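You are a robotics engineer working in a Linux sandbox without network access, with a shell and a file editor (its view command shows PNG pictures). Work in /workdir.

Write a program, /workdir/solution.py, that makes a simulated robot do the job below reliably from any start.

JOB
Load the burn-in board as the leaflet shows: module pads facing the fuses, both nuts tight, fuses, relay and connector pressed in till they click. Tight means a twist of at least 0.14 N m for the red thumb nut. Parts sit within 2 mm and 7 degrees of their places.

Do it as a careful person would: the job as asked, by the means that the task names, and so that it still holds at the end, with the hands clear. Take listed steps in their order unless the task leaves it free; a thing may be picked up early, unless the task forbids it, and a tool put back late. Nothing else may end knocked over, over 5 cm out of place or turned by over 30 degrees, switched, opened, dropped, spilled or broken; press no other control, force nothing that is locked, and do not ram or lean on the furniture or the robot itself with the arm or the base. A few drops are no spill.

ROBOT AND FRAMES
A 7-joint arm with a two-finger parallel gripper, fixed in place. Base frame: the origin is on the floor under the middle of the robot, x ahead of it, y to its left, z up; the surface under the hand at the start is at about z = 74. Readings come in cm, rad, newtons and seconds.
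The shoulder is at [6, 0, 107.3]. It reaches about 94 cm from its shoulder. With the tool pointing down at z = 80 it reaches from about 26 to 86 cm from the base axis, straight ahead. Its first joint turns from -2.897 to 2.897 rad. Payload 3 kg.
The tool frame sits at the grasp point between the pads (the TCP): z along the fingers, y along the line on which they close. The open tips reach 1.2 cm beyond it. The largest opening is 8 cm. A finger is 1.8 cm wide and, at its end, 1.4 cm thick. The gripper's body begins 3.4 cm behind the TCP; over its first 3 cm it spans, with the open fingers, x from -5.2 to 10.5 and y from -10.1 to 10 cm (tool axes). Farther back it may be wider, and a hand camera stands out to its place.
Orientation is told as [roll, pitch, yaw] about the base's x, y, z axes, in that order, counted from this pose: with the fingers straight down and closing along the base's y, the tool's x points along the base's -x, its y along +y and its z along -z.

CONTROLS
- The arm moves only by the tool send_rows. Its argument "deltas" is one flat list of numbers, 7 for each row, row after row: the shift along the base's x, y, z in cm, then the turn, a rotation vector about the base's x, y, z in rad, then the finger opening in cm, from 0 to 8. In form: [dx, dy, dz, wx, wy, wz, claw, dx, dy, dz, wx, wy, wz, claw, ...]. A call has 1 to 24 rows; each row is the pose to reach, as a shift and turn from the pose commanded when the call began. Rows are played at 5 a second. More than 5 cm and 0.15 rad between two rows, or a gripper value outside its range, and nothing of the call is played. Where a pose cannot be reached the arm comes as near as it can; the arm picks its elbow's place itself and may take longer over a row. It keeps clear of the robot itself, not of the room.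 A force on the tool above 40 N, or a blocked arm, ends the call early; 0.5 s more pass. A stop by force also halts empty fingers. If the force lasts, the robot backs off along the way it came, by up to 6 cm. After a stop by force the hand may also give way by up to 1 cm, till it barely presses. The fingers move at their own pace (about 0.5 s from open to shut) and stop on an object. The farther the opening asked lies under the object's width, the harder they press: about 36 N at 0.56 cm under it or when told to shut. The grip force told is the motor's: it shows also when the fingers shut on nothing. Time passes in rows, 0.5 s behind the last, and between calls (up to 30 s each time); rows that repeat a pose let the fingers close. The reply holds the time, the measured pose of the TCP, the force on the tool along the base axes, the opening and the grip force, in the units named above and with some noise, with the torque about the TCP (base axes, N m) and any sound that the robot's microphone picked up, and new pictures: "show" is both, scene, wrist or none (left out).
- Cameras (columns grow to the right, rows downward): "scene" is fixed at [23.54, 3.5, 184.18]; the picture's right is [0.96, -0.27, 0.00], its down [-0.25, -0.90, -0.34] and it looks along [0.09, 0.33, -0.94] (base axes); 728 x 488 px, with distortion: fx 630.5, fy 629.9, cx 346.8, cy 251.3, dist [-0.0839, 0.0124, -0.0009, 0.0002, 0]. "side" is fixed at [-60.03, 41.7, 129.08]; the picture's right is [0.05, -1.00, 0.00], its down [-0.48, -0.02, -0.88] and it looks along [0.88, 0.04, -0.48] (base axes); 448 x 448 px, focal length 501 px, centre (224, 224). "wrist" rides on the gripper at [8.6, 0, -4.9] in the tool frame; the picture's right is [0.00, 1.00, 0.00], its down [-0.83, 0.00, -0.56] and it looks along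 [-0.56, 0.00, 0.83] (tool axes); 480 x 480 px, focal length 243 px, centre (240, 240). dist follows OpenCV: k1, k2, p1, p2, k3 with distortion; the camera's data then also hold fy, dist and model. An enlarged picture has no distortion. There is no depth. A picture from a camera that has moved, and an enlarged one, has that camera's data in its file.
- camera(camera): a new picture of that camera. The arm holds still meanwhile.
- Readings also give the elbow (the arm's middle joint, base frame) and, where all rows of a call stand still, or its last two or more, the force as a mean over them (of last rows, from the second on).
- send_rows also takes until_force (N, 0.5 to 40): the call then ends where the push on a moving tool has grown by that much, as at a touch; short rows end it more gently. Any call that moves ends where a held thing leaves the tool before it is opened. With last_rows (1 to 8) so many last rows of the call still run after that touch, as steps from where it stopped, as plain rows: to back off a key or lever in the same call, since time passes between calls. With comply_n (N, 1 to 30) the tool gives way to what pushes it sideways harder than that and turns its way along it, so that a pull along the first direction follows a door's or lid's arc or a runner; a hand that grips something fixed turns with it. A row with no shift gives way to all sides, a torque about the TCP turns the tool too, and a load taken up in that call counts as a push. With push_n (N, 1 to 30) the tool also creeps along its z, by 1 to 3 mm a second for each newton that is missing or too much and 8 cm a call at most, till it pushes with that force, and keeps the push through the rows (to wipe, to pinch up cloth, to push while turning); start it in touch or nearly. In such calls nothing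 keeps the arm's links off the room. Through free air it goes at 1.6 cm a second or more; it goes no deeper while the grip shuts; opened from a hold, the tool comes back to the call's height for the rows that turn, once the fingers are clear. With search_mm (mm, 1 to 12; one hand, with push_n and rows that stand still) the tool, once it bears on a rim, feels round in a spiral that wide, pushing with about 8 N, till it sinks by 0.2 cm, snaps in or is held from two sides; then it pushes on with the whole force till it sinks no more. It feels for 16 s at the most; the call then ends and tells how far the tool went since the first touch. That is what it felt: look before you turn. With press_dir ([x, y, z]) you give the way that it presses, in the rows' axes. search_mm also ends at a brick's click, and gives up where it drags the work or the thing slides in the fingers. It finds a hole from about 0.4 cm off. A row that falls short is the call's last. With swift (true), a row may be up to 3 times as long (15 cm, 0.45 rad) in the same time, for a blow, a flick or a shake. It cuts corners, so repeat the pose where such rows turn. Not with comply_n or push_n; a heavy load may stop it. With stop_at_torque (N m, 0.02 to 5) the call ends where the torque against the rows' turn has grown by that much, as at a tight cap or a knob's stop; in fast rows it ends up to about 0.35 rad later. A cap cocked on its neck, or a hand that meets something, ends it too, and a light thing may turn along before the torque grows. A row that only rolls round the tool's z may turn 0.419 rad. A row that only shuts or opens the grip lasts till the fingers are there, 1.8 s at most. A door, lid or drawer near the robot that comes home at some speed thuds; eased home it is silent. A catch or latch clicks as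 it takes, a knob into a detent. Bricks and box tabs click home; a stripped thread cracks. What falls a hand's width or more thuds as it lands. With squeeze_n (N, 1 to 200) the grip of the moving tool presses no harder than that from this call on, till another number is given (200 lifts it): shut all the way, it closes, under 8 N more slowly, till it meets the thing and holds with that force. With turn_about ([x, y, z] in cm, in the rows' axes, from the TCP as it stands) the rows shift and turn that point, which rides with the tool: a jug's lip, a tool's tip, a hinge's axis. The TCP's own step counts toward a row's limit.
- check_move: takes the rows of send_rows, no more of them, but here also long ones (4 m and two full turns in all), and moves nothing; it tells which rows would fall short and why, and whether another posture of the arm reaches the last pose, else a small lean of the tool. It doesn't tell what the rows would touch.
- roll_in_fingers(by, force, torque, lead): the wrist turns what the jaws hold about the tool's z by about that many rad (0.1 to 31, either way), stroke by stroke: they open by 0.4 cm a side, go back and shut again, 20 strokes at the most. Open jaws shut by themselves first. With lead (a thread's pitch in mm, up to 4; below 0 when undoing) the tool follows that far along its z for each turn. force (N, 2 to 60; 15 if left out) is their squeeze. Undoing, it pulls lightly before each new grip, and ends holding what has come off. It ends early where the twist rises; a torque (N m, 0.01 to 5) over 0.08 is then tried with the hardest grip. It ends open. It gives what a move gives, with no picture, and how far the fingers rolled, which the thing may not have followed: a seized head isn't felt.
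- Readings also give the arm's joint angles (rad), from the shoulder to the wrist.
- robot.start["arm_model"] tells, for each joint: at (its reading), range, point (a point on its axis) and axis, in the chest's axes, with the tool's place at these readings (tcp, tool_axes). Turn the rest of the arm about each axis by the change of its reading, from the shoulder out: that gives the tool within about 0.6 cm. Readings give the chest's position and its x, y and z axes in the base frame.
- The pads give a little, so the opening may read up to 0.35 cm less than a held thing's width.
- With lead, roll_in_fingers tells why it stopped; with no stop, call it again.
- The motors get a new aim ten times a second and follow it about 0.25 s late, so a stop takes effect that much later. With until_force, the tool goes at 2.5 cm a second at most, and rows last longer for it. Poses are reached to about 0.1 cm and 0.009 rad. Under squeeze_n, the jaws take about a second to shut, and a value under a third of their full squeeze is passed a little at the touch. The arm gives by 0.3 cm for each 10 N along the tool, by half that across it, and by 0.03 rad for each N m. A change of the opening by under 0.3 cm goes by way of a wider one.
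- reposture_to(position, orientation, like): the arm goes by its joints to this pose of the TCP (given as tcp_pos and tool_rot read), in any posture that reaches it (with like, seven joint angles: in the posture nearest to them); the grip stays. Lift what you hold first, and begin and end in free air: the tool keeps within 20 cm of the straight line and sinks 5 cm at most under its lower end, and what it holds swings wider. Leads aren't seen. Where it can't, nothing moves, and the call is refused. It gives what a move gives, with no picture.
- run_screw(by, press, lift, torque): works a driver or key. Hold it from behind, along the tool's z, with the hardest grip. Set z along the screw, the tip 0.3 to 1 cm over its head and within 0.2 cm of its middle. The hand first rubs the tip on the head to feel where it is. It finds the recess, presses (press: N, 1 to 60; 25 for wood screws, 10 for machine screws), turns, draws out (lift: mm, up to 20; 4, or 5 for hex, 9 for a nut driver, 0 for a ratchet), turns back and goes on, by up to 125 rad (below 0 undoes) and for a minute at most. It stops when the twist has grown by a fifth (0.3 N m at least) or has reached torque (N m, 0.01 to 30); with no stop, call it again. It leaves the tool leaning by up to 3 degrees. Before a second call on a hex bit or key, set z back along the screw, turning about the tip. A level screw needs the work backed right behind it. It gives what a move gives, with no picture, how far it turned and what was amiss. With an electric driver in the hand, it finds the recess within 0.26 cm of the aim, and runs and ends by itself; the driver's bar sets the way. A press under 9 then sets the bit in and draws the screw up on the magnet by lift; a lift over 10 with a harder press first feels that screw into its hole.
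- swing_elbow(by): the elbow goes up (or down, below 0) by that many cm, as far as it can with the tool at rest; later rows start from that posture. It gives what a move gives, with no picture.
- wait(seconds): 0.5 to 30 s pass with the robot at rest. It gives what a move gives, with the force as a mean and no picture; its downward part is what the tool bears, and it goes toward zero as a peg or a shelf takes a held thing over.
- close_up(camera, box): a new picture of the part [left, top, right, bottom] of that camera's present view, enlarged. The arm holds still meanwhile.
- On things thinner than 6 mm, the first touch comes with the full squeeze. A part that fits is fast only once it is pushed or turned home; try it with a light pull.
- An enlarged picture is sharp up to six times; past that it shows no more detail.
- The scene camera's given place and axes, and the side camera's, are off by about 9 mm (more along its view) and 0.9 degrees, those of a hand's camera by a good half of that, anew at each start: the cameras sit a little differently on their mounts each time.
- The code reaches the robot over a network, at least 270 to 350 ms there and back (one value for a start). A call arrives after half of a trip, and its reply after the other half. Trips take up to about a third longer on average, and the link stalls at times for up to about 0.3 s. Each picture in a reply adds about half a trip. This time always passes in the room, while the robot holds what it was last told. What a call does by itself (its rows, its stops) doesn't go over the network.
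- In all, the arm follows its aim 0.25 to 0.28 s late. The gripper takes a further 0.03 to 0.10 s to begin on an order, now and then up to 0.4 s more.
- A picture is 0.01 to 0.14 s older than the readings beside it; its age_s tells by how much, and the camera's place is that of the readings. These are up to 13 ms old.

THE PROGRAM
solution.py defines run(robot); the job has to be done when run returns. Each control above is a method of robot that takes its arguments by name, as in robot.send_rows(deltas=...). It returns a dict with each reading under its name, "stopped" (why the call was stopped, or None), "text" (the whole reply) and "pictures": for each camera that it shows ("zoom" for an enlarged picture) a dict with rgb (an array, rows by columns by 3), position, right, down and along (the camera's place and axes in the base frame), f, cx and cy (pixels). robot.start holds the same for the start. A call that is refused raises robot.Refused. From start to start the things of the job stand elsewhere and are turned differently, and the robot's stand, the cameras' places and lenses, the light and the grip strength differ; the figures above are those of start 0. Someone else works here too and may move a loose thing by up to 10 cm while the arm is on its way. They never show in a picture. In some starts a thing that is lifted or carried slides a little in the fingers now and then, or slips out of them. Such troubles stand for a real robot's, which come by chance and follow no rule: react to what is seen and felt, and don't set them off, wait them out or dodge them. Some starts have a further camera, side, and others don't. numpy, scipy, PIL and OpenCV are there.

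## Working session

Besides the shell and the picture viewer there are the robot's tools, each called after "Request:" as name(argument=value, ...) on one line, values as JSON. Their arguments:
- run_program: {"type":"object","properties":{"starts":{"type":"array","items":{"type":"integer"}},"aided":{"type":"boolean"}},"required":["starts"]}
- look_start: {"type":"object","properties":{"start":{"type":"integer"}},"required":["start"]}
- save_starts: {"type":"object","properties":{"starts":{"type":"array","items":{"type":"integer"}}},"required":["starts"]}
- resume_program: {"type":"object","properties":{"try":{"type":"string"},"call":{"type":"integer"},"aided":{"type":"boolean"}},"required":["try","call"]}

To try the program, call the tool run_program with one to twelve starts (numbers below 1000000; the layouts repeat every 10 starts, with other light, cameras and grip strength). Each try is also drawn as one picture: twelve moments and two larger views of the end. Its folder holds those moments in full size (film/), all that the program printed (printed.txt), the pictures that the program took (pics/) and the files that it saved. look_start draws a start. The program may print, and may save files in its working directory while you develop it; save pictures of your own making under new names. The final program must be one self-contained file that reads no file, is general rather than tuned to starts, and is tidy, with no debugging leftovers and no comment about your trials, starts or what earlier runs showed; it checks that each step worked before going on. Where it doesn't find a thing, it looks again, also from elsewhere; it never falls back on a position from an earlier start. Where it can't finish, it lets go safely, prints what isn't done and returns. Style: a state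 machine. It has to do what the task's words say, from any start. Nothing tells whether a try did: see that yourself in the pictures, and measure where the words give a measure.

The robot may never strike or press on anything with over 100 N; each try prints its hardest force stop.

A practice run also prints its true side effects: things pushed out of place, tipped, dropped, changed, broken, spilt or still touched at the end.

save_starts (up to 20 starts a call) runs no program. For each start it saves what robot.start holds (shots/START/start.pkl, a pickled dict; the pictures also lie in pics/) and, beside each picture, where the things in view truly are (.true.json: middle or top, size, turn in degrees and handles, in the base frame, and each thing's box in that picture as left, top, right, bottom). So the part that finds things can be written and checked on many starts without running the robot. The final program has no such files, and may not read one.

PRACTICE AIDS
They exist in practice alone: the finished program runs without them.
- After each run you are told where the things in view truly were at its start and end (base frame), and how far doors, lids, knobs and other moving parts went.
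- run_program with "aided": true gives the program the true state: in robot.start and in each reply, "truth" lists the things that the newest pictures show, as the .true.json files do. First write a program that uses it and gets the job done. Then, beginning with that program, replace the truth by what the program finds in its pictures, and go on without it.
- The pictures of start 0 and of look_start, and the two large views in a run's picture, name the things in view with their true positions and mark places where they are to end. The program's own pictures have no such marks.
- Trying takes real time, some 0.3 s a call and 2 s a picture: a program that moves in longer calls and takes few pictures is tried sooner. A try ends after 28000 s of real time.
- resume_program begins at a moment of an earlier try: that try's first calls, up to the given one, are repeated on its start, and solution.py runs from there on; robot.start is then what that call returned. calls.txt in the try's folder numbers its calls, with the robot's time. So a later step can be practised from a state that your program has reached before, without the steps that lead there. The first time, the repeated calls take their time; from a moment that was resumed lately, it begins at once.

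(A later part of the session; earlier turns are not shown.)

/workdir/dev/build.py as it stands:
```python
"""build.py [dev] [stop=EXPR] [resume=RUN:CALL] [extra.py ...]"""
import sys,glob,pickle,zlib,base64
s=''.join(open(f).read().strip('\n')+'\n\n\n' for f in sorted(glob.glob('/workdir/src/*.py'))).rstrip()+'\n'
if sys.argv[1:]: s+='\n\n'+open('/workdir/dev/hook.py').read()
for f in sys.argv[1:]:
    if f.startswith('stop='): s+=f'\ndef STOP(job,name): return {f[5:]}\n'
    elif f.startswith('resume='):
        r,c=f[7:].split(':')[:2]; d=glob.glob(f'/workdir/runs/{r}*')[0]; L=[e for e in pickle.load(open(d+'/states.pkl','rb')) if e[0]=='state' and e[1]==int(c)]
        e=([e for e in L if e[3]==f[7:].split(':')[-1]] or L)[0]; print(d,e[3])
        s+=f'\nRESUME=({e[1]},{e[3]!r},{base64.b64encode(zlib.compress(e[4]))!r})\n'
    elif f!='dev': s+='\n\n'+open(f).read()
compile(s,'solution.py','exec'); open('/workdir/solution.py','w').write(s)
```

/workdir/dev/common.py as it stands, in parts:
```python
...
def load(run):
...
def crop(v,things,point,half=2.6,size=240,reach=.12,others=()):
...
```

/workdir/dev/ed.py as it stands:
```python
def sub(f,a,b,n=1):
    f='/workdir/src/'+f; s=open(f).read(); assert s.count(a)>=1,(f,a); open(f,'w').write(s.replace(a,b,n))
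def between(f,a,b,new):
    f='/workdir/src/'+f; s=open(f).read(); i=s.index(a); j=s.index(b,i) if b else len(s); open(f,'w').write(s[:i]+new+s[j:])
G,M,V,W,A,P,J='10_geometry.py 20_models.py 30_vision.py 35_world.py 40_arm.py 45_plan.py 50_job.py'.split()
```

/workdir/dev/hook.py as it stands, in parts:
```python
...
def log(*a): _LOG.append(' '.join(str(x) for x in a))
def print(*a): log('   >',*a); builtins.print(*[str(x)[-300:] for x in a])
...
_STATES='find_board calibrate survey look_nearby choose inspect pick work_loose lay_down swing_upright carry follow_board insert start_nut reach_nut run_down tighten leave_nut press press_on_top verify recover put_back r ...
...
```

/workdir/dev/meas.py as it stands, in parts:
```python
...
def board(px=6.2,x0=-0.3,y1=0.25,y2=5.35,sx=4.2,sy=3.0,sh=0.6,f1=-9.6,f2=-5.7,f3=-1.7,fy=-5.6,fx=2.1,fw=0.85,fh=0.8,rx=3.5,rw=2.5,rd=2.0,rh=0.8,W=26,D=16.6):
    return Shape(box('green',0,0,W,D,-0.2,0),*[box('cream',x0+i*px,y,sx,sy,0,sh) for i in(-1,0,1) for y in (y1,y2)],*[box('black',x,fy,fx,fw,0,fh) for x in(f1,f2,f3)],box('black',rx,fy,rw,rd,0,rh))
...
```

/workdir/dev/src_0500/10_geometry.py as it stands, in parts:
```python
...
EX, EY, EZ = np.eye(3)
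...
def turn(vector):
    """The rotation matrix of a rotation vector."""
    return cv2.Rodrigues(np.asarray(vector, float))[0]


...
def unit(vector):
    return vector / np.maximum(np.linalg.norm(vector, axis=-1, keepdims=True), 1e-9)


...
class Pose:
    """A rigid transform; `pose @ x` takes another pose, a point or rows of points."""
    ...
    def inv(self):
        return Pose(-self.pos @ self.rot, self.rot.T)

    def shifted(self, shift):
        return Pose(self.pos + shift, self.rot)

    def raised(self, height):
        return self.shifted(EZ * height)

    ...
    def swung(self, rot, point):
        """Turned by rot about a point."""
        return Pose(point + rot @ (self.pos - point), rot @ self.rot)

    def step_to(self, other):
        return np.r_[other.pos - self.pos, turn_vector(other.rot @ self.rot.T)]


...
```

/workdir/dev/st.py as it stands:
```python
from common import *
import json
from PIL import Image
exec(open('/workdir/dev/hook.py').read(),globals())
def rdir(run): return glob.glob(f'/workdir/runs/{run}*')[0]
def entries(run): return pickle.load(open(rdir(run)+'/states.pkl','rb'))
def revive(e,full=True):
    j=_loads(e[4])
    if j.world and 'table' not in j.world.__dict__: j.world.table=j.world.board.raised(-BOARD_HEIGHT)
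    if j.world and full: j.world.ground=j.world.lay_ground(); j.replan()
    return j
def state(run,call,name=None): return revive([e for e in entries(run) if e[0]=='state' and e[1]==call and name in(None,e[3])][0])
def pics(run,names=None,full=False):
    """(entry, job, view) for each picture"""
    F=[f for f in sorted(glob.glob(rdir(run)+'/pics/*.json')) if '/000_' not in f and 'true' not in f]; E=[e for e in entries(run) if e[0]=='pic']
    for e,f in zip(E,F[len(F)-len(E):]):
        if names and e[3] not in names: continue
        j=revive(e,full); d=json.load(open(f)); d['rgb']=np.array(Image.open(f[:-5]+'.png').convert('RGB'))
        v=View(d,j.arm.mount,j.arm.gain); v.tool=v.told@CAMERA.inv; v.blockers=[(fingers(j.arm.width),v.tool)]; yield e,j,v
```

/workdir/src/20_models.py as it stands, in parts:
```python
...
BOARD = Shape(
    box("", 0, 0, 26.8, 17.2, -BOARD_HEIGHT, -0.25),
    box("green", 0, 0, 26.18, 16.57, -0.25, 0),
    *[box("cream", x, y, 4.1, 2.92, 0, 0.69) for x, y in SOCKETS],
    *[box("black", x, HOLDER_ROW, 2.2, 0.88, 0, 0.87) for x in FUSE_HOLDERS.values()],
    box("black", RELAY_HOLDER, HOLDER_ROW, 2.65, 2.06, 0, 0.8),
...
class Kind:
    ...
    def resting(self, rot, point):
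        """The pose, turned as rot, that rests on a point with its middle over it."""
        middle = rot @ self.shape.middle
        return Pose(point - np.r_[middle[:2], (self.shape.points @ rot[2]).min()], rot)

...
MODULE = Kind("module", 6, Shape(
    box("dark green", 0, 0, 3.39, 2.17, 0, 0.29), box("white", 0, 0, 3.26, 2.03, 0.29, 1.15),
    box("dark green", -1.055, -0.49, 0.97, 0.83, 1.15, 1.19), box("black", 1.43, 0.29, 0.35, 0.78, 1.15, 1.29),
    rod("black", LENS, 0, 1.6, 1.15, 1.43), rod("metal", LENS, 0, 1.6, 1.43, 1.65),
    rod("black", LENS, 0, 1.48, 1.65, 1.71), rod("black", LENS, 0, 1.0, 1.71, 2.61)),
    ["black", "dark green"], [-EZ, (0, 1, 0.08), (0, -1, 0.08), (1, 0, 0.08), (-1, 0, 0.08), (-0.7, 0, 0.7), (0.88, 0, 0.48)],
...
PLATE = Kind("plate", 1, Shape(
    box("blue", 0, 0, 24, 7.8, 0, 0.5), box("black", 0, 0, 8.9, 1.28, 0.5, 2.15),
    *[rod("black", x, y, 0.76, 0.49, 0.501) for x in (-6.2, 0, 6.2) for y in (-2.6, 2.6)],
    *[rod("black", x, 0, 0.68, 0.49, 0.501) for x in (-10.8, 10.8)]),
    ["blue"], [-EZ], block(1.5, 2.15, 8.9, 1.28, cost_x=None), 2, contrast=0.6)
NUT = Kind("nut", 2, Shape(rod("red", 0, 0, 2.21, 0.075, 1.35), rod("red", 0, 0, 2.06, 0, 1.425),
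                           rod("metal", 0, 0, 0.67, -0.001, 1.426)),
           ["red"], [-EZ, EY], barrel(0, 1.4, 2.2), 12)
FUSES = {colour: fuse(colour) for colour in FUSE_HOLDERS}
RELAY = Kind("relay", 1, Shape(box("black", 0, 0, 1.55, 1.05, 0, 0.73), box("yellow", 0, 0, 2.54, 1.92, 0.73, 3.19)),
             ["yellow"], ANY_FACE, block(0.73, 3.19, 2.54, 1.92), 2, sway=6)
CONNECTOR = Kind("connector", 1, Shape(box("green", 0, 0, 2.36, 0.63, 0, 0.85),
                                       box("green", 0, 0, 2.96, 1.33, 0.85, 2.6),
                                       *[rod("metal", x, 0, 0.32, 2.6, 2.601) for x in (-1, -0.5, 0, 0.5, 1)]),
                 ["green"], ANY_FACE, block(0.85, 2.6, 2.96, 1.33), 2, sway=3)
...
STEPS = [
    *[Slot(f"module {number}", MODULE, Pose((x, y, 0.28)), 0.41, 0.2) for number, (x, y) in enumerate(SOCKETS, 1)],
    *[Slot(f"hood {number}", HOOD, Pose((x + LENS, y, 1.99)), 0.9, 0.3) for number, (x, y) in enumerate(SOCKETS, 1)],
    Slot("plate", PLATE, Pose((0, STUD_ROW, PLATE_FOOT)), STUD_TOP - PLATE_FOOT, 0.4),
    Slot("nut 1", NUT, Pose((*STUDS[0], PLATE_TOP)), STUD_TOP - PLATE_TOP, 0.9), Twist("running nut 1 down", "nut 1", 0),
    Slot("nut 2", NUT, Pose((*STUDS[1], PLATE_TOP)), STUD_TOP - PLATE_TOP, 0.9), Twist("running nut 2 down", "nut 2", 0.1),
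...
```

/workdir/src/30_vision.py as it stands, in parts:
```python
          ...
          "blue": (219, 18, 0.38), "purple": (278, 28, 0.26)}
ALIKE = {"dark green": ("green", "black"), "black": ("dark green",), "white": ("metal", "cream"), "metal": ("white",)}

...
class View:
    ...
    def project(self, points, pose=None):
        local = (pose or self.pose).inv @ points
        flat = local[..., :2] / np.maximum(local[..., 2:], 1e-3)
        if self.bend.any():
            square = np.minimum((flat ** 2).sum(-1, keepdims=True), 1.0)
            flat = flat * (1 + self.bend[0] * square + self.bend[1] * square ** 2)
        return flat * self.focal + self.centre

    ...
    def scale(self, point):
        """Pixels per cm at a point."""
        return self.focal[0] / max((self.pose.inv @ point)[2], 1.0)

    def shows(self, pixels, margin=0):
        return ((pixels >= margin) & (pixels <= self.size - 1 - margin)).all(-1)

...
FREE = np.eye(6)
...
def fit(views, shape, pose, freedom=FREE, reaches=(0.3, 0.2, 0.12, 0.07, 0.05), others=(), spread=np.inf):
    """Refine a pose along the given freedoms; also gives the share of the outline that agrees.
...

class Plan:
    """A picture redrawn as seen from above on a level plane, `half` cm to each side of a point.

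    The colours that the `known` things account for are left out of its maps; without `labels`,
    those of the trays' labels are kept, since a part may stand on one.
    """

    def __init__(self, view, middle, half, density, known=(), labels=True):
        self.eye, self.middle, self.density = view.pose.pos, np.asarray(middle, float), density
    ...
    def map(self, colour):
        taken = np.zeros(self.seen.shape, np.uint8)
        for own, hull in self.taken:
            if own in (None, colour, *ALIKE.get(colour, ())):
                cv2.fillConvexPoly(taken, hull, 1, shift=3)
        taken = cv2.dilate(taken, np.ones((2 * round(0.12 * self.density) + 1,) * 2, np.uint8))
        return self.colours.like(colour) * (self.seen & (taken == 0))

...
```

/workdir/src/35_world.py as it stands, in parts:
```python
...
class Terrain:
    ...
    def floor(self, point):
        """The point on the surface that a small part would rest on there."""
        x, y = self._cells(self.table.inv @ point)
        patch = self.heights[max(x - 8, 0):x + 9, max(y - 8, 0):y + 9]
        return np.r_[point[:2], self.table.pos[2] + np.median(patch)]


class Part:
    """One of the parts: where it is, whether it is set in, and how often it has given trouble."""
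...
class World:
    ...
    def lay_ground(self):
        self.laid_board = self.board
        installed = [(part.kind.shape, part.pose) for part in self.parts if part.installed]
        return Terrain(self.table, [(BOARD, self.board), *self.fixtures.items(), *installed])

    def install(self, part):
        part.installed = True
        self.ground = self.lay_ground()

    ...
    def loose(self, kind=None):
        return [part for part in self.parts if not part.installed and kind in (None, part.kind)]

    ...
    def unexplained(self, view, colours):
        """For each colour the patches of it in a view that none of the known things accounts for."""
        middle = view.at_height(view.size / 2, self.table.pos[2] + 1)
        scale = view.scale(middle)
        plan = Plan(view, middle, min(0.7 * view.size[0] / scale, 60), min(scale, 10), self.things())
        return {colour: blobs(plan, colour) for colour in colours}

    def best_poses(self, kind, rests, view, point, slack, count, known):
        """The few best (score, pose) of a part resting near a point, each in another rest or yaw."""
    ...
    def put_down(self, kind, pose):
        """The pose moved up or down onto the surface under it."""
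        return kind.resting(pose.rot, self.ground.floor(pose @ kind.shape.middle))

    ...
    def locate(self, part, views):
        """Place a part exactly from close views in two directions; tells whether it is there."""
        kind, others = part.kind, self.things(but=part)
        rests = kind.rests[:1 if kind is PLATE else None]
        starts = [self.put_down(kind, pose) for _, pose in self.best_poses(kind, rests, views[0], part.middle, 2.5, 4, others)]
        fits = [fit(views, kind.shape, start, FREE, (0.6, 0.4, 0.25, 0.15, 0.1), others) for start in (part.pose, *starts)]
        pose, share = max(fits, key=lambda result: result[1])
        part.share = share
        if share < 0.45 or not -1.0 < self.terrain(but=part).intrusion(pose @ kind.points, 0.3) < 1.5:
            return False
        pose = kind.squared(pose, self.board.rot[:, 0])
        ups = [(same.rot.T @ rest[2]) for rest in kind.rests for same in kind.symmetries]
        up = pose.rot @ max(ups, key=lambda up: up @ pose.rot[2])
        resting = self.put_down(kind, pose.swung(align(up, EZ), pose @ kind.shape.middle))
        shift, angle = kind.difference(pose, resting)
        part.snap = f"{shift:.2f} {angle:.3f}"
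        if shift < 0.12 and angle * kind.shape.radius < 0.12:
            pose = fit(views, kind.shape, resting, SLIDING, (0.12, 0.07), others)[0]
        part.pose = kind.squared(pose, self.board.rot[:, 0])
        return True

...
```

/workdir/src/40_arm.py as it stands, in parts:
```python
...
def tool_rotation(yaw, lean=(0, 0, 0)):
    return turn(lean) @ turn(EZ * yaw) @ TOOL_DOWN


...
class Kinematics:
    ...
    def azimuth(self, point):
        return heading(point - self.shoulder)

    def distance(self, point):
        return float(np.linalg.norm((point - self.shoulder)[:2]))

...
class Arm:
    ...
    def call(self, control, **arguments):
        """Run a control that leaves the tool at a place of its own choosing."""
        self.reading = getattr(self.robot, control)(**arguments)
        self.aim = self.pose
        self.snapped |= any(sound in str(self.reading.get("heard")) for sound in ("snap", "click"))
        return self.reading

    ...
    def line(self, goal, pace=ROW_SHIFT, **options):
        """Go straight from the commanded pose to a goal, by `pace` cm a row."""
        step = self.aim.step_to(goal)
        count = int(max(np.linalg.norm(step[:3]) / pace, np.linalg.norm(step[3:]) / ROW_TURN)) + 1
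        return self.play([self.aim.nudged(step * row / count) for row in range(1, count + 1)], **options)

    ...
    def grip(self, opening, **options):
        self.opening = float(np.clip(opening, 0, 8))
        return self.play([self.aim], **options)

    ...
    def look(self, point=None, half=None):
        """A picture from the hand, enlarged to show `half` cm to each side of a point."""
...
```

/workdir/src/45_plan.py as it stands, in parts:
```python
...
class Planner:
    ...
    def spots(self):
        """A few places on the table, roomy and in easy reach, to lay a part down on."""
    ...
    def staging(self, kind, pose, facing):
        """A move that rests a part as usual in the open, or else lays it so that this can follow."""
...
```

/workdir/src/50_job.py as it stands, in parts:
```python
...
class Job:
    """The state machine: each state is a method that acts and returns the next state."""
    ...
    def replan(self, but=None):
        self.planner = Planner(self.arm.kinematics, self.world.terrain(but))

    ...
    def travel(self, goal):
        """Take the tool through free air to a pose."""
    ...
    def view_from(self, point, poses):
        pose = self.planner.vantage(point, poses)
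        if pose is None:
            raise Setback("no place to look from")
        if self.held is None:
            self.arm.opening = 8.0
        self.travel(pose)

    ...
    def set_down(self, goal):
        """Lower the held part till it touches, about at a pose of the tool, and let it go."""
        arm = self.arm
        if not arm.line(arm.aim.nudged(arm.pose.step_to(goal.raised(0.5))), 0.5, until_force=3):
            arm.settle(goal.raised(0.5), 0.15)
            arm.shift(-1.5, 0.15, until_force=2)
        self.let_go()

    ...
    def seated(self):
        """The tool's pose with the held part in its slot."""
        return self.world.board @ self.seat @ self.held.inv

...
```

View /workdir/pics/a.png

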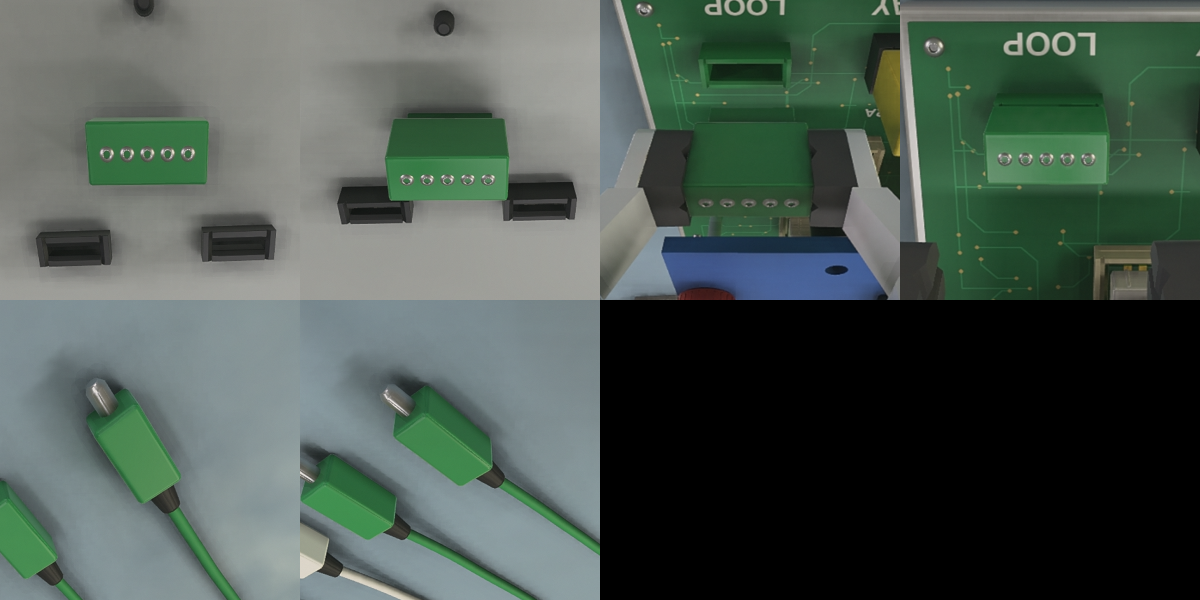

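```bash
cd /workdir; for r in 016 018 019 020; do grep -A12 "^== inspect" runs/$r*/log.txt | grep -E "^== inspect|^   part" | awk '/^==/{n=$4} /part/{for(i=1;i<=NF;i++) if($i=="share") printf "%s:%s ",n,$(i+1)}'; echo; done
cd dev; cat > t34.py <<'E'
from st import *
import time
# unexplained black patches on the board in views with installed parts
for run in ('016','018','019','020','021','022'):
    for e,j,v in pics(run,['look_nearby','survey','follow_board'],False):
        W=j.world
        if not j.done or not v.shows(v.project(W.board.pos),-100): continue
        if e[3]=='look_nearby' or not v.wide:
            L=[(c,(W.board.inv@q.middle)[:2].round(1).tolist(),round(q.area,2)) for c,L in W.unexplained(v,['black','red','orange','purple','yellow']).items() for q in L if BOARD.distance((W.board.inv@q.middle*(1,1,0))[None])[0]<0]
            print(run,e[1],e[3],j.slot.name,'wide' if v.wide else 'zoom',round(v.scale(W.board.pos)),L[:8])
E
python3 t34.py
```

```text
module:0.83 module:0.44 module:0.81 module:0.81 module:0.82 module:0.79 module:0.83 hood:0.95 hood:0.73 hood:0.7 hood:0.73 hood:0.7 hood:0.7 plate:0.96 nut:0.84 nut:0.86 nut:0.91 nut:0.91 
module:0.83 module:0.75 module:0.81 module:0.86 module:0.83 module:0.79 hood:0.89 hood:0.76 hood:0.94 hood:0.67 hood:0.67 hood:0.5 hood:0.12 hood:0.16 
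module:0.76 module:0.71 module:0.77 module:0.8 module:0.83 module:0.16 module:0.75 hood:0.88 hood:0.98 hood:0.66 hood:0.85 hood:0.56 hood:0.51 hood:0.47 hood:0.8 plate:0.99 nut:0.85 nut:0.89 nut:0.97 nut:1.0 nut:0.98 
module:0.86 module:0.85 module:0.76 module:0.79 module:0.86 module:0.77 hood:0.96 hood:0.8 hood:0.79 hood:0.74 hood:0.91 hood:0.84 plate:0.98 nut:0.92 nut:0.9 purple:0.91 purple:0.81 orange:0.99 orange:0.6 orange:0.97 red:0.88 red:0.97 red:0.96 relay:0.79 connector:0.96 connector:0.37 
018 290 look_nearby hood 6 wide 8 []
018 291 look_nearby hood 6 zoom 18 []
018 299 look_nearby hood 6 wide 10 []
018 300 look_nearby hood 6 zoom 23 []
018 308 look_nearby hood 6 wide 10 []
018 309 look_nearby hood 6 zoom 22 []
018 312 survey hood 6 zoom 16 []
018 317 survey hood 6 zoom 13 []
018 318 survey hood 6 zoom 16 []
018 321 survey hood 6 zoom 12 []
018 322 survey hood 6 zoom 14 []
019 143 look_nearby module 6 wide 9 []
019 147 survey module 6 zoom 16 []
019 152 survey module 6 zoom 13 []
019 153 survey module 6 zoom 16 []
019 156 survey module 6 zoom 12 []
019 157 survey module 6 zoom 14 []
019 255 survey hood 3 zoom 16 []
019 260 survey hood 3 zoom 12 []
019 261 survey hood 3 zoom 14 []
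019 264 survey hood 3 zoom 13 []
019 265 survey hood 3 zoom 16 []
019 337 look_nearby hood 6 wide 11 []
019 341 survey hood 6 zoom 16 []
019 346 survey hood 6 zoom 12 []
019 347 survey hood 6 zoom 15 []
019 350 survey hood 6 zoom 12 []
019 351 survey hood 6 zoom 15 []
019 356 survey hood 6 zoom 16 []
019 361 survey hood 6 zoom 13 []
019 362 survey hood 6 zoom 16 []
019 365 survey hood 6 zoom 12 []
019 366 survey hood 6 zoom 14 []
019 381 look_nearby hood 6 wide 12 []
019 501 look_nearby running nut 1 down wide 8 []
019 502 look_nearby running nut 1 down zoom 17 []
019 536 look_nearby running nut 1 down wide 7 []
019 537 look_nearby running nut 1 down zoom 17 []
019 565 look_nearby running nut 1 down wide 8 []
019 566 look_nearby running nut 1 down zoom 17 []
020 395 survey running nut 2 down zoom 16 []
020 400 survey running nut 2 down zoom 13 []
020 401 survey running nut 2 down zoom 16 []
020 404 survey running nut 2 down zoom 12 []
020 405 survey running nut 2 down zoom 15 []
020 423 survey running nut 2 down zoom 16 []
020 428 survey running nut 2 down zoom 12 []
020 429 survey running nut 2 down zoom 14 []
020 432 survey running nut 2 down zoom 13 []
020 433 survey running nut 2 down zoom 16 []
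020 469 survey tightening nut 2 zoom 16 []
020 474 survey tightening nut 2 zoom 12 []
020 475 survey tightening nut 2 zoom 15 []
020 478 survey tightening nut 2 zoom 12 []
020 479 survey tightening nut 2 zoom 15 []
020 494 survey tightening nut 2 zoom 16 []
020 499 survey tightening nut 2 zoom 13 []
020 500 survey tightening nut 2 zoom 16 []
020 503 survey tightening nut 2 zoom 12 []
020 504 survey tightening nut 2 zoom 14 []
020 599 look_nearby orange fuse wide 7 []
020 600 look_nearby orange fuse zoom 16 []
020 695 look_nearby red fuse wide 8 []
020 696 look_nearby red fuse zoom 17 []
020 785 look_nearby connector wide 7 []
020 786 look_nearby connector zoom 15 []
020 789 survey connector zoom 16 []
020 794 survey connector zoom 12 []
020 795 survey connector zoom 14 []
020 798 survey connector zoom 13 []
020 799 survey connector zoom 16 []
021 119 look_nearby module 4 wide 8 []
021 120 look_nearby module 4 zoom 18 []
021 143 look_nearby module 4 wide 11 []
021 167 look_nearby module 4 wide 11 []
022 72 look_nearby module 2 wide 8 []
022 73 look_nearby module 2 zoom 19 []
022 76 survey module 2 zoom 16 []
022 81 survey module 2 zoom 13 []
022 82 survey module 2 zoom 16 []
022 85 survey module 2 zoom 12 []
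022 86 survey module 2 zoom 14 []
022 110 look_nearby module 2 wide 9 []
```

```bash
cd /workdir/dev; sed -i 's/\[0\]<0\]/[0]<0.01]/; s/            print(run/            if L: print(run/' t34.py; python3 t34.py
```

```text
018 290 look_nearby hood 6 wide 8 )), ('black', [12.0, -4.0], np.float64(1.48)), ('black', [6.1, -4.9], np.float64(1.39)), ('black', [-3.9, -1.6], np.float64(0.81)), ('black', [-6.4, -3.3], np.float64(0.51)), ('black', [2.9, -0.2], np.float64(0.19)), ('black', [-0.1, -5.3], np.float64(0.19)), ('black', [9.3, 0.5], np.float64(0.15))]
018 291 look_nearby hood 6 zoom 18 [('black', [-3.3, -1.8], 3.27), ('black', [6.1, -5.0], 2.15), ('black', [-9.5, -3.9], 1.61), ('black', [-6.2, -3.4], 1.14), ('black', [-0.6, 3.4], 0.94), ('black', [-1.1, -6.7], 0.54), ('black', [-11.1, 3.3], 0.36), ('black', [-0.2, -5.3], 0.26)]
018 299 look_nearby hood 6 wide 10 78)), ('black', [1.7, 3.5], np.float64(2.35)), ('black', [-12.4, -1.4], np.float64(0.73)), ('black', [2.2, -0.4], np.float64(0.38)), ('black', [9.4, 0.0], np.float64(0.18)), ('black', [3.0, -0.8], np.float64(0.14)), ('black', [-13.1, 1.4], np.float64(0.13)), ('black', [-10.4, 2.5], np.float64(0.1))]
018 300 look_nearby hood 6 zoom 23 [('black', [2.1, 3.5], 4.36), ('black', [-13.0, 1.7], 0.25), ('black', [-7.5, 3.3], 0.23), ('black', [-11.0, 4.7], 0.14), ('black', [-10.4, 2.4], 0.14)]
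018 308 look_nearby hood 6 wide 10 4)), ('black', [1.9, 3.5], np.float64(2.32)), ('black', [-6.1, -3.7], np.float64(1.85)), ('black', [-12.3, -1.6], np.float64(0.45)), ('black', [2.1, 0.2], np.float64(0.28)), ('black', [-2.3, -2.3], np.float64(0.26)), ('black', [9.4, 0.2], np.float64(0.18)), ('black', [-9.4, -4.5], np.float64(0.14))]
018 309 look_nearby hood 6 zoom 22 [('black', [-0.7, 3.3], 0.72), ('black', [-12.3, -1.9], 0.1), ('black', [-9.5, -1.3], 0.1), ('black', [2.1, 0.9], 0.1)]
018 312 survey hood 6 zoom 16 [('black', [-10.3, 4.1], 9.98), ('black', [-10.7, 3.2], 1.54), ('black', [9.6, -5.5], 1.23), ('black', [11.3, 3.0], 0.4), ('black', [-0.8, 4.0], 0.22), ('black', [-10.7, 7.7], 0.19), ('black', [-8.3, 8.2], 0.14)]
018 317 survey hood 6 zoom 13 [('black', [-9.9, 4.8], 2.06), ('black', [-10.5, 3.3], 1.2), ('black', [-7.2, 3.9], 0.68), ('black', [-3.7, 6.3], 0.1)]
018 318 survey hood 6 zoom 16 [('black', [-8.6, 4.8], 3.44), ('black', [-10.7, 3.2], 0.74), ('black', [-3.7, 6.3], 0.14), ('black', [-12.2, 7.4], 0.1)]
018 321 survey hood 6 zoom 12 [('black', [1.1, 0.3], 1.44), ('black', [8.3, -5.5], 1.14), ('black', [7.4, 5.3], 0.77), ('black', [-5.2, -0.4], 0.4), ('black', [7.5, 0.4], 0.32), ('black', [10.7, 2.9], 0.28), ('black', [1.0, 4.6], 0.2), ('black', [9.8, 3.2], 0.19)]
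018 322 survey hood 6 zoom 14 [('black', [8.3, -5.5], 1.24), ('black', [1.1, 5.0], 0.68), ('black', [7.4, 5.0], 0.51), ('black', [10.7, 2.9], 0.41), ('black', [9.8, 3.2], 0.32), ('black', [7.5, 0.5], 0.16)]
019 143 look_nearby module 6 wide 9 [('black', [-11.9, -3.8], np.float64(20.29)), ('black', [-9.8, 6.4], np.float64(0.6)), ('black', [-10.6, 3.3], np.float64(0.5)), ('black', [-10.3, 4.3], np.float64(0.37)), ('black', [-6.0, -0.8], np.float64(0.1))]
019 147 survey module 6 zoom 16 [('black', [9.4, -5.4], 1.08), ('black', [-11.3, 3.6], 0.1), ('black', [-10.6, 2.9], 0.1), ('black', [11.2, 3.3], 0.1)]
019 152 survey module 6 zoom 13 [('black', [-10.4, 3.4], 0.18)]
019 153 survey module 6 zoom 16 [('black', [-10.4, 3.3], 0.18)]
019 156 survey module 6 zoom 12 [('black', [8.3, -5.6], 1.01), ('black', [10.6, 2.8], 0.38), ('black', [9.7, 3.2], 0.36), ('black', [7.8, 3.9], 0.14)]
019 157 survey module 6 zoom 14 [('black', [8.3, -5.6], 1.14), ('black', [1.0, 6.0], 0.94), ('black', [10.6, 2.9], 0.41), ('black', [9.7, 3.2], 0.34), ('black', [7.9, 3.9], 0.31)]
019 255 survey hood 3 zoom 16 [('black', [9.4, -5.3], 1.05)]
019 260 survey hood 3 zoom 12 [('black', [-9.2, 3.3], 1.99), ('black', [-2.0, 0.8], 0.33), ('black', [-1.9, 4.9], 0.1)]
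019 261 survey hood 3 zoom 14 [('black', [-10.1, 2.9], 0.86), ('black', [-8.0, 3.9], 0.47), ('black', [-1.9, 1.2], 0.41)]
019 264 survey hood 3 zoom 13 [('black', [9.0, -5.4], 1.14), ('black', [1.5, 1.2], 0.27), ('black', [10.3, 3.5], 0.22)]
019 265 survey hood 3 zoom 16 [('black', [1.5, 1.3], 0.38), ('black', [10.4, 3.4], 0.18), ('black', [1.5, 6.4], 0.1)]
019 337 look_nearby hood 6 wide 11 [('black', [-2.2, 0.6], np.float64(0.71)), ('black', [-2.3, 5.8], np.float64(0.68)), ('black', [-10.4, 3.3], np.float64(0.66)), ('black', [-6.2, 4.0], np.float64(0.55)), ('black', [-0.5, 3.9], np.float64(0.31)), ('black', [0.7, 4.0], np.float64(0.1)), ('black', [-8.6, 0.7], np.float64(0.05))]
019 341 survey hood 6 zoom 16 [('black', [9.4, -5.4], 1.14), ('black', [11.2, 3.3], 0.1)]
019 346 survey hood 6 zoom 12 [('black', [-10.0, 3.2], 0.44), ('black', [-2.2, 6.1], 0.33), ('black', [4.1, 0.3], 0.28), ('black', [4.1, 1.5], 0.16)]
019 347 survey hood 6 zoom 15 [('black', [-2.2, 6.2], 0.35), ('black', [-10.1, 3.1], 0.33)]
019 350 survey hood 6 zoom 12 [('black', [10.5, -4.9], 29.7), ('black', [-4.9, 0.6], 1.28), ('black', [8.8, -5.6], 1.18), ('black', [1.5, 0.8], 1.08), ('black', [10.3, 3.2], 0.97), ('black', [1.4, 5.5], 0.92), ('black', [7.7, 4.5], 0.23)]
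019 351 survey hood 6 zoom 15 [('black', [1.4, 6.3], 0.47), ('black', [10.2, 3.2], 0.26), ('black', [1.4, 1.2], 0.22), ('black', [7.7, 4.6], 0.1)]
019 356 survey hood 6 zoom 16 [('black', [9.4, -5.4], 1.14), ('black', [-11.2, 3.4], 0.14), ('black', [-10.7, 2.8], 0.1), ('black', [11.2, 3.4], 0.1)]
019 362 survey hood 6 zoom 16 [('black', [-2.3, 6.3], 0.36), ('black', [-10.4, 3.3], 0.23)]
019 365 survey hood 6 zoom 12 [('black', [8.9, 3.7], 2.44), ('black', [1.1, 0.9], 1.23), ('black', [8.3, -5.5], 1.09), ('black', [1.0, 4.7], 0.4), ('black', [-5.1, -0.2], 0.35)]
019 366 survey hood 6 zoom 14 [('black', [8.3, -5.5], 1.04), ('black', [1.1, 6.1], 0.36), ('black', [10.6, 2.9], 0.34), ('black', [9.7, 3.3], 0.24)]
019 381 look_nearby hood 6 wide 12 [('black', [-10.4, 2.8], np.float64(0.83)), ('black', [-2.4, 5.7], np.float64(0.72)), ('black', [-8.2, 3.8], np.float64(0.05)), ('black', [-5.5, 3.8], np.float64(0.05)), ('black', [-1.3, 3.9], np.float64(0.05))]
019 501 look_nearby running nut 1 down wide 8 [('black', [9.3, -5.5], np.float64(0.97)), ('black', [12.7, 3.8], np.float64(0.3)), ('black', [-4.4, -0.9], np.float64(0.24)), ('black', [-3.0, -0.8], np.float64(0.07)), ('black', [12.8, 5.1], np.float64(0.07)), ('black', [8.1, -0.8], np.float64(0.07)), ('red', [11.3, 4.4], np.float64(4.77))]
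019 502 look_nearby running nut 1 down zoom 17 [('black', [9.3, -5.5], 1.53), ('red', [11.2, 4.5], 5.3)]
019 536 look_nearby running nut 1 down wide 7 [('black', [9.2, -5.5], np.float64(0.83)), ('black', [12.7, 3.7], np.float64(0.24)), ('black', [-4.6, -0.8], np.float64(0.07)), ('black', [-3.0, -0.8], np.float64(0.07)), ('black', [3.4, -0.8], np.float64(0.07)), ('black', [12.7, 5.0], np.float64(0.07)), ('red', [11.1, 4.4], np.float64(4.6))]
019 537 look_nearby running nut 1 down zoom 17 [('black', [9.2, -5.5], 1.48), ('red', [11.2, 4.5], 5.38)]
019 565 look_nearby running nut 1 down wide 8 [('black', [9.1, -5.4], np.float64(0.77)), ('black', [-3.9, -0.6], np.float64(0.49)), ('black', [12.6, 4.9], np.float64(0.26)), ('red', [11.0, 4.7], np.float64(4.8))]
019 566 look_nearby running nut 1 down zoom 17 [('black', [9.1, -5.4], 1.4), ('black', [1.6, -0.5], 0.1), ('red', [11.0, 4.7], 5.45)]
020 395 survey running nut 2 down zoom 16 [('black', [-3.6, -0.3], 2.06), ('black', [2.8, -0.3], 1.97), ('black', [9.3, -5.4], 1.06), ('black', [8.4, -0.3], 0.76), ('black', [-9.2, -0.1], 0.28)]
020 400 survey running nut 2 down zoom 13 [('black', [-3.2, -0.8], 1.19), ('black', [-8.9, -0.5], 0.1)]
020 401 survey running nut 2 down zoom 16 [('black', [-3.3, -0.6], 0.83)]
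020 404 survey running nut 2 down zoom 12 [('black', [9.9, 2.7], 9.01), ('black', [1.3, -0.9], 1.5), ('black', [-4.6, -0.9], 1.12), ('black', [8.2, -5.6], 1.04), ('black', [4.8, -1.5], 0.68), ('black', [7.4, -0.9], 0.53), ('black', [6.5, -1.4], 0.22)]
020 405 survey running nut 2 down zoom 15 [('black', [9.9, 2.7], 8.66), ('black', [8.2, -5.6], 1.11), ('black', [7.5, -0.9], 0.51), ('black', [5.7, -1.4], 0.18), ('black', [4.7, -1.4], 0.14), ('black', [6.5, -1.4], 0.14)]
020 423 survey running nut 2 down zoom 16 [('black', [-3.6, -0.4], 2.57), ('black', [2.8, -0.4], 2.35), ('black', [9.3, -5.5], 1.07), ('black', [8.5, -0.4], 0.95), ('black', [-9.2, -0.1], 0.43)]
020 428 survey running nut 2 down zoom 12 [('black', [-9.9, 2.7], 4.48), ('black', [-3.3, -0.6], 0.16), ('black', [4.1, -0.7], 0.1)]
020 429 survey running nut 2 down zoom 14 [('black', [-9.9, 2.9], 4.42), ('black', [-3.2, -0.7], 0.1)]
020 432 survey running nut 2 down zoom 13 [('black', [3.5, -1.0], 3.33), ('black', [11.4, 3.3], 1.83), ('black', [8.8, -5.7], 1.25), ('black', [8.1, -0.9], 0.61), ('black', [-1.0, -1.4], 0.18)]
020 433 survey running nut 2 down zoom 16 [('black', [11.4, 3.0], 0.42), ('black', [7.9, -0.8], 0.26)]
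020 469 survey tightening nut 2 zoom 16 [('black', [-3.5, -0.4], 2.39), ('black', [2.8, -0.4], 1.9), ('black', [9.4, -5.5], 1.23), ('black', [8.6, -0.2], 0.91), ('black', [-9.2, -0.1], 0.38)]
020 474 survey tightening nut 2 zoom 12 [('black', [-10.8, 3.0], 1.34), ('black', [-3.6, -0.7], 0.3), ('black', [-2.4, -0.8], 0.28), ('black', [2.7, -0.8], 0.26), ('black', [3.9, -0.8], 0.21)]
020 475 survey tightening nut 2 zoom 15 [('black', [-10.8, 2.9], 0.87)]
020 478 survey tightening nut 2 zoom 12 [('black', [10.9, 2.8], 2.86), ('black', [-4.6, -0.9], 1.52), ('black', [2.1, -1.0], 1.33), ('black', [8.8, -5.6], 1.02), ('black', [7.8, -0.9], 0.26)]
020 479 survey tightening nut 2 zoom 15 [('black', [10.9, 3.0], 2.12), ('black', [1.6, -0.9], 0.5), ('black', [7.8, -0.9], 0.23)]
020 494 survey tightening nut 2 zoom 16 [('black', [-3.5, -0.4], 2.77), ('black', [2.8, -0.4], 2.45), ('black', [9.3, -5.5], 1.25), ('black', [8.6, -0.4], 1.06), ('black', [-9.2, -0.2], 0.75)]
020 499 survey tightening nut 2 zoom 13 [('black', [-3.2, -0.7], 0.98)]
020 500 survey tightening nut 2 zoom 16 [('black', [-3.8, -0.6], 0.39)]
020 503 survey tightening nut 2 zoom 12 [('black', [9.9, 2.5], 10.1), ('black', [5.8, -1.4], 2.35), ('black', [1.4, -1.0], 2.21), ('black', [-4.5, -0.9], 1.29), ('black', [8.2, -5.7], 1.15), ('black', [-1.6, -1.5], 1.07)]
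020 504 survey tightening nut 2 zoom 14 [('black', [9.9, 2.6], 9.41), ('black', [8.3, -5.7], 1.2), ('black', [6.0, -1.5], 0.65), ('black', [7.5, -0.9], 0.61), ('black', [4.5, -1.5], 0.22)]
020 599 look_nearby orange fuse wide 7 [('black', [-2.0, 0.4], np.float64(13.9)), ('black', [7.5, -0.1], np.float64(5.13)), ('black', [-9.9, 0.7], np.float64(3.28)), ('black', [9.5, -5.0], np.float64(0.51)), ('black', [-11.3, 6.2], np.float64(0.18))]
020 600 look_nearby orange fuse zoom 16 [('black', [-3.8, 0.7], 4.0), ('black', [-9.1, 1.0], 1.74)]
020 695 look_nearby red fuse wide 8 [('black', [-3.5, 0.5], np.float64(4.48)), ('black', [3.0, 0.6], np.float64(3.93)), ('black', [9.0, 0.8], np.float64(2.11)), ('black', [-9.2, 1.1], np.float64(1.58)), ('black', [9.1, -5.0], np.float64(0.15))]
020 696 look_nearby red fuse zoom 17 [('black', [-9.5, 0.7], 2.17), ('black', [-4.3, -0.0], 0.64)]
020 785 look_nearby connector wide 7 [('black', [2.7, -0.2], np.float64(3.1)), ('black', [-3.9, -0.1], np.float64(2.85)), ('black', [8.3, 0.3], np.float64(0.96)), ('black', [-9.8, 0.3], np.float64(0.16)), ('black', [12.0, 4.9], np.float64(0.06))]
020 786 look_nearby connector zoom 15 [('black', [2.5, -0.1], 3.35), ('black', [-3.9, -0.0], 3.23), ('black', [8.6, 0.0], 1.81)]
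020 789 survey connector zoom 16 [('black', [-3.6, -0.4], 2.13), ('black', [2.8, -0.4], 2.02), ('black', [8.5, -0.3], 0.67), ('black', [-9.1, -0.3], 0.31)]
020 794 survey connector zoom 12 [('black', [-10.0, 2.6], 5.4), ('black', [4.3, -1.2], 0.76), ('black', [-2.4, -1.0], 0.51), ('black', [3.1, -0.8], 0.3), ('black', [-3.3, -0.7], 0.17), ('black', [2.2, -1.5], 0.14)]
020 795 survey connector zoom 14 [('black', [-10.0, 2.6], 6.24), ('black', [-3.2, -0.8], 0.26)]
020 798 survey connector zoom 13 [('black', [11.2, 3.5], 0.7), ('black', [1.7, -0.9], 0.59), ('black', [7.8, -0.9], 0.32), ('black', [2.9, -0.7], 0.14)]
020 799 survey connector zoom 16 [('black', [11.2, 3.2], 0.51), ('black', [7.9, -0.8], 0.26)]
021 119 look_nearby module 4 wide 8 [('black', [-6.0, 0.9], np.float64(1.86)), ('black', [9.5, -5.4], np.float64(0.96)), ('black', [11.1, 3.2], np.float64(0.43)), ('black', [-8.0, 0.2], np.float64(0.21)), ('black', [-11.2, 3.5], np.float64(0.12)), ('black', [3.7, 6.0], np.float64(0.12))]
021 120 look_nearby module 4 zoom 18 [('black', [-6.0, 1.0], 2.34), ('black', [-11.2, 3.4], 0.35), ('black', [-8.2, 0.2], 0.27), ('black', [-10.7, 2.7], 0.1)]
021 143 look_nearby module 4 wide 11 [('black', [-5.2, 0.4], np.float64(1.95)), ('black', [-7.4, -0.5], np.float64(0.33)), ('black', [-10.7, 2.9], np.float64(0.19)), ('black', [-6.1, 1.7], np.float64(0.19)), ('black', [3.8, 6.2], np.float64(0.16)), ('black', [-2.4, 6.0], np.float64(0.11)), ('black', [-8.1, 0.3], np.float64(0.11))]
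021 167 look_nearby module 4 wide 11 [('black', [-5.3, 0.4], np.float64(1.84)), ('black', [3.8, 5.9], np.float64(0.22)), ('black', [-7.4, -0.3], np.float64(0.19)), ('black', [-8.1, -0.1], np.float64(0.16)), ('black', [-10.6, 2.8], np.float64(0.11)), ('black', [-8.1, 1.0], np.float64(0.05))]
022 72 look_nearby module 2 wide 8 [('black', [9.4, -5.7], np.float64(0.85)), ('black', [0.1, 6.2], np.float64(0.68))]
022 73 look_nearby module 2 zoom 19 [('black', [0.1, 6.2], 1.3)]
022 76 survey module 2 zoom 16 [('black', [0.2, 6.6], 1.51), ('black', [9.4, -5.5], 1.17), ('black', [-11.3, 3.4], 0.1)]
022 81 survey module 2 zoom 13 [('black', [-10.4, 3.2], 0.14), ('black', [-0.3, 5.5], 0.1)]
022 82 survey module 2 zoom 16 [('black', [1.9, 6.4], 2.08), ('black', [-10.5, 3.1], 0.1)]
022 85 survey module 2 zoom 12 [('black', [8.4, -5.6], 0.85)]
022 86 survey module 2 zoom 14 [('black', [8.4, -5.6], 1.08), ('black', [-1.4, 6.5], 0.51), ('black', [10.6, 2.7], 0.4), ('black', [0.4, 5.5], 0.34), ('black', [9.6, 3.1], 0.32), ('black', [7.8, 3.8], 0.28), ('black', [1.1, 5.4], 0.21)]
022 110 look_nearby module 2 wide 9 .2)), ('black', [-1.4, 5.9], np.float64(0.89)), ('black', [3.9, 6.0], np.float64(0.35)), ('black', [-2.4, 6.3], np.float64(0.28)), ('black', [-10.6, 3.5], np.float64(0.05)), ('black', [-10.8, 2.6], np.float64(0.05)), ('black', [-6.0, 4.1], np.float64(0.05)), ('black', [-0.5, 5.9], np.float64(0.05))]
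```

```bash
cd /workdir/dev; python3 - <<'E'
import json,glob
d=json.load(open(glob.glob('/workdir/shots/0/pics/*wrist.true.json')[0])); print(d.keys()); print(d['things'][:2])
from ed import *
sub(V,'''"white": ("metal", "cream")''','''"white": ("metal",)''')
between(W,'''        starts = [self.put_down(kind, pose) for _, pose in self.best_poses(kind, rests, views[0]''','''        part.share = share
        if share < 0.45''','''        starts = [self.put_down(kind, pose) for _, pose in self.best_poses(kind, rests, views[0], part.middle, 2.5, 4, others)]
        pose, share = fit_from_many(views, kind.shape, (part.pose, *starts), others)
''')
sub(V,'''class Plan:''','''def fit_from_many(views, shape, starts, others):
    """The best free (pose, share) from some starts; while that is poor, the better fits are jolted and tried again."""
    def refined(start):
        return fit(views, shape, start, FREE, (0.6, 0.4, 0.25, 0.15, 0.1), others)

    def share(result):
        return result[1]

    fits = sorted(map(refined, starts), key=share, reverse=True)
    for number, jolt in enumerate(np.random.default_rng(0).normal(size=(24, 6))):
        if fits[0][1] > 0.65:
            break
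        rank = number % min(3, len(fits))
        pose = fits[rank][0]
        pose = pose.swung(turn(jolt[3:] * 0.4 / shape.radius), pose @ shape.middle).shifted(jolt[:3] * 0.25)
        fits[rank] = max(fits[rank], refined(pose), key=share)
        fits.sort(key=share, reverse=True)
    return fits[0]


class Plan:''')
E
cat > t35.py <<'E'
from st import *
import time
P=list(pics('022',['look_at_slot','look_nearby'],True))[:3]
e,j,v=P[0]; W=j.world; B=W.board; part=j.part; part.pose=MODULE.resting(np.eye(3),W.ground.floor(B@(0.1,6.2,0)))
vs=[v,P[2][2]]; t=time.time()
print(W.locate(part,vs),part.share,time.time()-t,(B@j.seat).step_to(part.pose))
cv2.imwrite('/workdir/pics/a.png',np.hstack([crop(v,[(MODULE.shape,part.pose)],part.middle,3.5,400) for v in vs])[...,::-1])
E
python3 t35.py
```

```text
dict_keys(['time_s', 'things'])
[{'name': 'camera module', 'centre': [-0.7, 50.8, 75.3], 'size': [3.4, 2.2, 2.6], 'yaw': -158.0, 'tilt': 0, 'foot_top_z': [74.0, 76.6], 'box': [255, 76, 279, 111]}, {'name': 'lens hood', 'centre': [20.2, 34.3, 74.9], 'size': [1.5, 1.4, 1.8], 'yaw': -172.0, 'tilt': 0, 'foot_top_z': [74.0, 75.8], 'box': [163, 226, 174, 238]}]
True 0.8835341365461847 1.5386161804199219 [ 0.39  -0.289  0.131 -0.088 -0.083  0.01 ]
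```

```bash
cd /workdir/dev; cat > x_drop.py <<'E'
_STATES.append('drop')
_R=np.random.default_rng(SEED if 'SEED' in globals() else 1); _D={}
_carry,_swing,_choose,_inspect=Job.carry,Job.swing_upright,Job.choose,Job.inspect
def _wanted(job):
    k=job.slot.name; n=2 if job.slot.kind in (PLATE,NUT,RELAY,CONNECTOR) or k in('module 4','module 6','hood 1','hood 4','hood 6') else 1
    if _D.get(k,0)>=n or k=='module 1': return False
    _D[k]=_D.get(k,0)+1; return True
def carry(self): return self.drop if _wanted(self) else _carry(self)
def swing_upright(self):
    if _wanted(self): return self.drop
    self.done[self.slot.name]=self.part
    self.move=self.planner.staging(self.part.kind,self.arm.pose@self.held,EX) and self.move
    spot=next(self.planner.spots()); rot=self.arm.aim.rot
    goal=Pose(spot+(self.taken_at.pos-self.world.ground.floor(self.taken_at.pos))*EZ,rot)
    self.travel(goal.raised(3)); self.set_down(goal); self.world.install(self.part)
    return self.choose
def choose(self):
    for s in STEPS:
        if isinstance(s,Twist): self.done.setdefault(s.name,None)
    slot=next((s for s in STEPS if s.name not in self.done),None)
    if slot and not self.world.loose(slot.kind):
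        p=Part(slot.kind,self.world.board@slot.pose); self.done[slot.name]=p
        if slot.kind is MODULE: self.done[slot.name.replace('module','hood')]=p
        return self.choose
    return _choose(self)
def inspect(self):
    try: return _inspect(self)
    except Setback as e:
        log('   LOST',e); self.part.installed=True; self.world.ground=self.world.lay_ground(); return self.choose
_NAMES={'module':'module','hood':'hood','plate':'plate','nut':'nut','relay':'relay','connector':'connector'}
def drop(self):
    arm,world,part=self.arm,self.world,self.part; B=world.board; seated=self.seated
    if _R.random()<0.5 and part.kind not in FUSES.values():
        self.travel(seated.raised(self.slot.depth+_R.uniform(1.5,4)).shifted(np.r_[_R.normal(size=2)*0.15,0]))
        arm.grip(arm.width+1.5)
    else:
        a=np.r_[_R.uniform(-11,11),_R.uniform(-7,6),0]; d=unit(np.r_[_R.normal(size=2),0])
        z=(7.8 if 'plate' in self.done else 6.8 if part.kind is not PLATE else 7.5)-(arm.pose@self.held@part.kind.points)[:,2].min()+arm.pose.pos[2]
        if part.kind is PLATE: a*=0.3
        rot=seated.rot if part.kind not in FUSES.values() else arm.aim.rot
        self.travel(Pose(B@(a-3*d+EZ*z),rot)); arm.opening=arm.width+1.5
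        arm.line(Pose(B@(a+2*d+EZ*z),rot),2.5)
    part.pose,self.held=arm.pose@self.held,None
    arm.call('wait',seconds=1.0)
    place=world.ground.floor(part.middle); world.parts.remove(part); self.replan()
    rot=tool_rotation(arm.kinematics.azimuth(place))
    self.view_from(place,[Pose(place-rot@(0,0,28),rot)])
    arm.look(); arm.look(place,14); arm.look(place,7)
    T=arm.call('wait',seconds=0.5).get('truth'); T=T['things'] if isinstance(T,dict) else T
    self.view_from(place,[Pose(place-rot@(12,0,20),rot)]); arm.look(place,10)
    T2=arm.robot.camera(camera='wrist').get('truth'); T2=T2['things'] if isinstance(T2,dict) else T2
    words=part.kind.name.split()
    C=[t for t in (T or [])+(T2 or []) if all(w in t['name'] for w in words) and all(np.linalg.norm(p.middle-t['centre'])>0.8 for p in world.parts if p.kind is part.kind)]
    C.sort(key=lambda t:np.linalg.norm(place-t['centre']))
    if not C: log('   NOTRUTH',[t['name'] for t in (T or [])]); self.truth=None; centre=place+EZ
    else: self.truth=C[0]; centre=np.array(C[0]['centre'])
    log('   TRUTH',part.kind.name,'from',(B.inv@part.middle).round(1),'to',(B.inv@centre).round(1),C and C[0].get('tilt'),C and C[0].get('yaw'))
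    if centre[2]<70: return self.choose
    rest=part.kind.rests[0]
    part.pose=part.kind.resting(part.pose.rot if part.kind is PLATE else rest,world.ground.floor(centre)); world.parts.append(part); self.move=None
    return self.inspect
Job.carry,Job.swing_upright,Job.choose,Job.inspect,Job.drop=carry,swing_upright,choose,inspect,drop
E
cd ..; python3 dev/build.py "stop=GIVEUP(job,name,each=2,early=4,total=12)" dev/x_drop.py; python3 - <<'E'
import json,glob
N=set()
for f in glob.glob('/workdir/shots/*/pics/*.true.json'):
    N|={t['name'] for t in json.load(open(f))['things']}
print(N)
E
```

```text
{'hold-down plate', 'purple blade fuse', 'orange blade fuse', 'camera module', 'lens hood', 'red thumb nut'}
```

Request:
run_program(starts=[36], aided=true)

```text
start 36: the program ran to its end; ended at 1230 s after 720 calls; force stops 1, the hardest at 40 N; side effects: none; picture: runs/023_start36/film.png
truly, at the start (base frame, cm): camera module middle [60.7, 49.3, 75.8], turned -90.0 degrees; lens hood middle [63.0, 54.8, 74.9], turned 51.0 degrees; camera module middle [51.1, 47.4, 75.8], turned 155.0 degrees; lens hood middle [69.4, 54.8, 74.9], turned 60.0 degrees; camera module middle [39.3, 28.2, 75.3], turned -75.0 degrees; lens hood middle [41.9, 47.3, 75.4], turned -93.0 degrees; camera module middle [68.8, 47.5, 75.3], turned 59.0 degrees; lens hood middle [60.3, 43.2, 75.4], turned 5.0 degrees; camera module middle [52.5, 58.3, 75.3], turned 119.0 degrees; lens hood middle [36.2, 20.2, 74.9], turned -51.0 degrees; camera module middle [65.0, 16.2, 75.3], turned 103.0 degrees; lens hood middle [39.4, 23.9, 74.9], turned -5.0 degrees; hold-down plate middle [50.9, -31.6, 76.2], turned -2.0 degrees; red thumb nut middle [40.5, 5.8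, 74.7], turned 70.0 degrees; red thumb nut middle [41.6, -17.3, 75.2], turned 87.0 degrees; purple blade fuse middle [53.8, -19.3, 74.8], turned -128.0 degrees
truly, at the end (base frame, cm): camera module middle [58.4, 12.1, 77.0], turned -90.0 degrees; lens hood middle [56.0, 32.5, 74.9], turned -1.0 degrees; camera module middle [58.3, 18.4, 77.0], turned -89.0 degrees; lens hood middle [53.1, 24.1, 78.3], turned 121.0 degrees; camera module middle [58.3, 24.6, 77.0], turned -90.0 degrees; lens hood middle [58.3, 18.0, 78.3], turned 29.0 degrees; camera module middle [53.1, 12.1, 77.0], turned -90.0 degrees; lens hood middle [55.9, 25.3, 76.3], turned 41.0 degrees; camera module middle [53.0, 24.5, 77.0], turned -90.0 degrees; lens hood middle [58.4, 24.2, 78.3], turned -47.0 degrees; camera module middle [53.1, 18.2, 77.0], turned -90.0 degrees; lens hood middle [58.4, 11.7, 78.3], turned -36.0 degrees; hold-down plate middle [55.8, 17.9, 80.3], turned 90.0 degrees; red thumb nut middle [54.8, 24.5, 80.4], turned -170.0 degrees; red thumb nut middle [38.6, 28.0, 74.7], turned 45.0 degrees; purple blade fuse middle [53.8, -19.3, 74.8], turned -128.0 degrees
module 2: the fingers closed to 0.00 cm, not on the part
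nut 1: the fingers came down on something
nut 1: the fingers came down on something
nut 1: the fingers came down on something
nut 1: the fingers came down on something
real 1711 sim 1229.5 calls 720 pics 214 done 17
```

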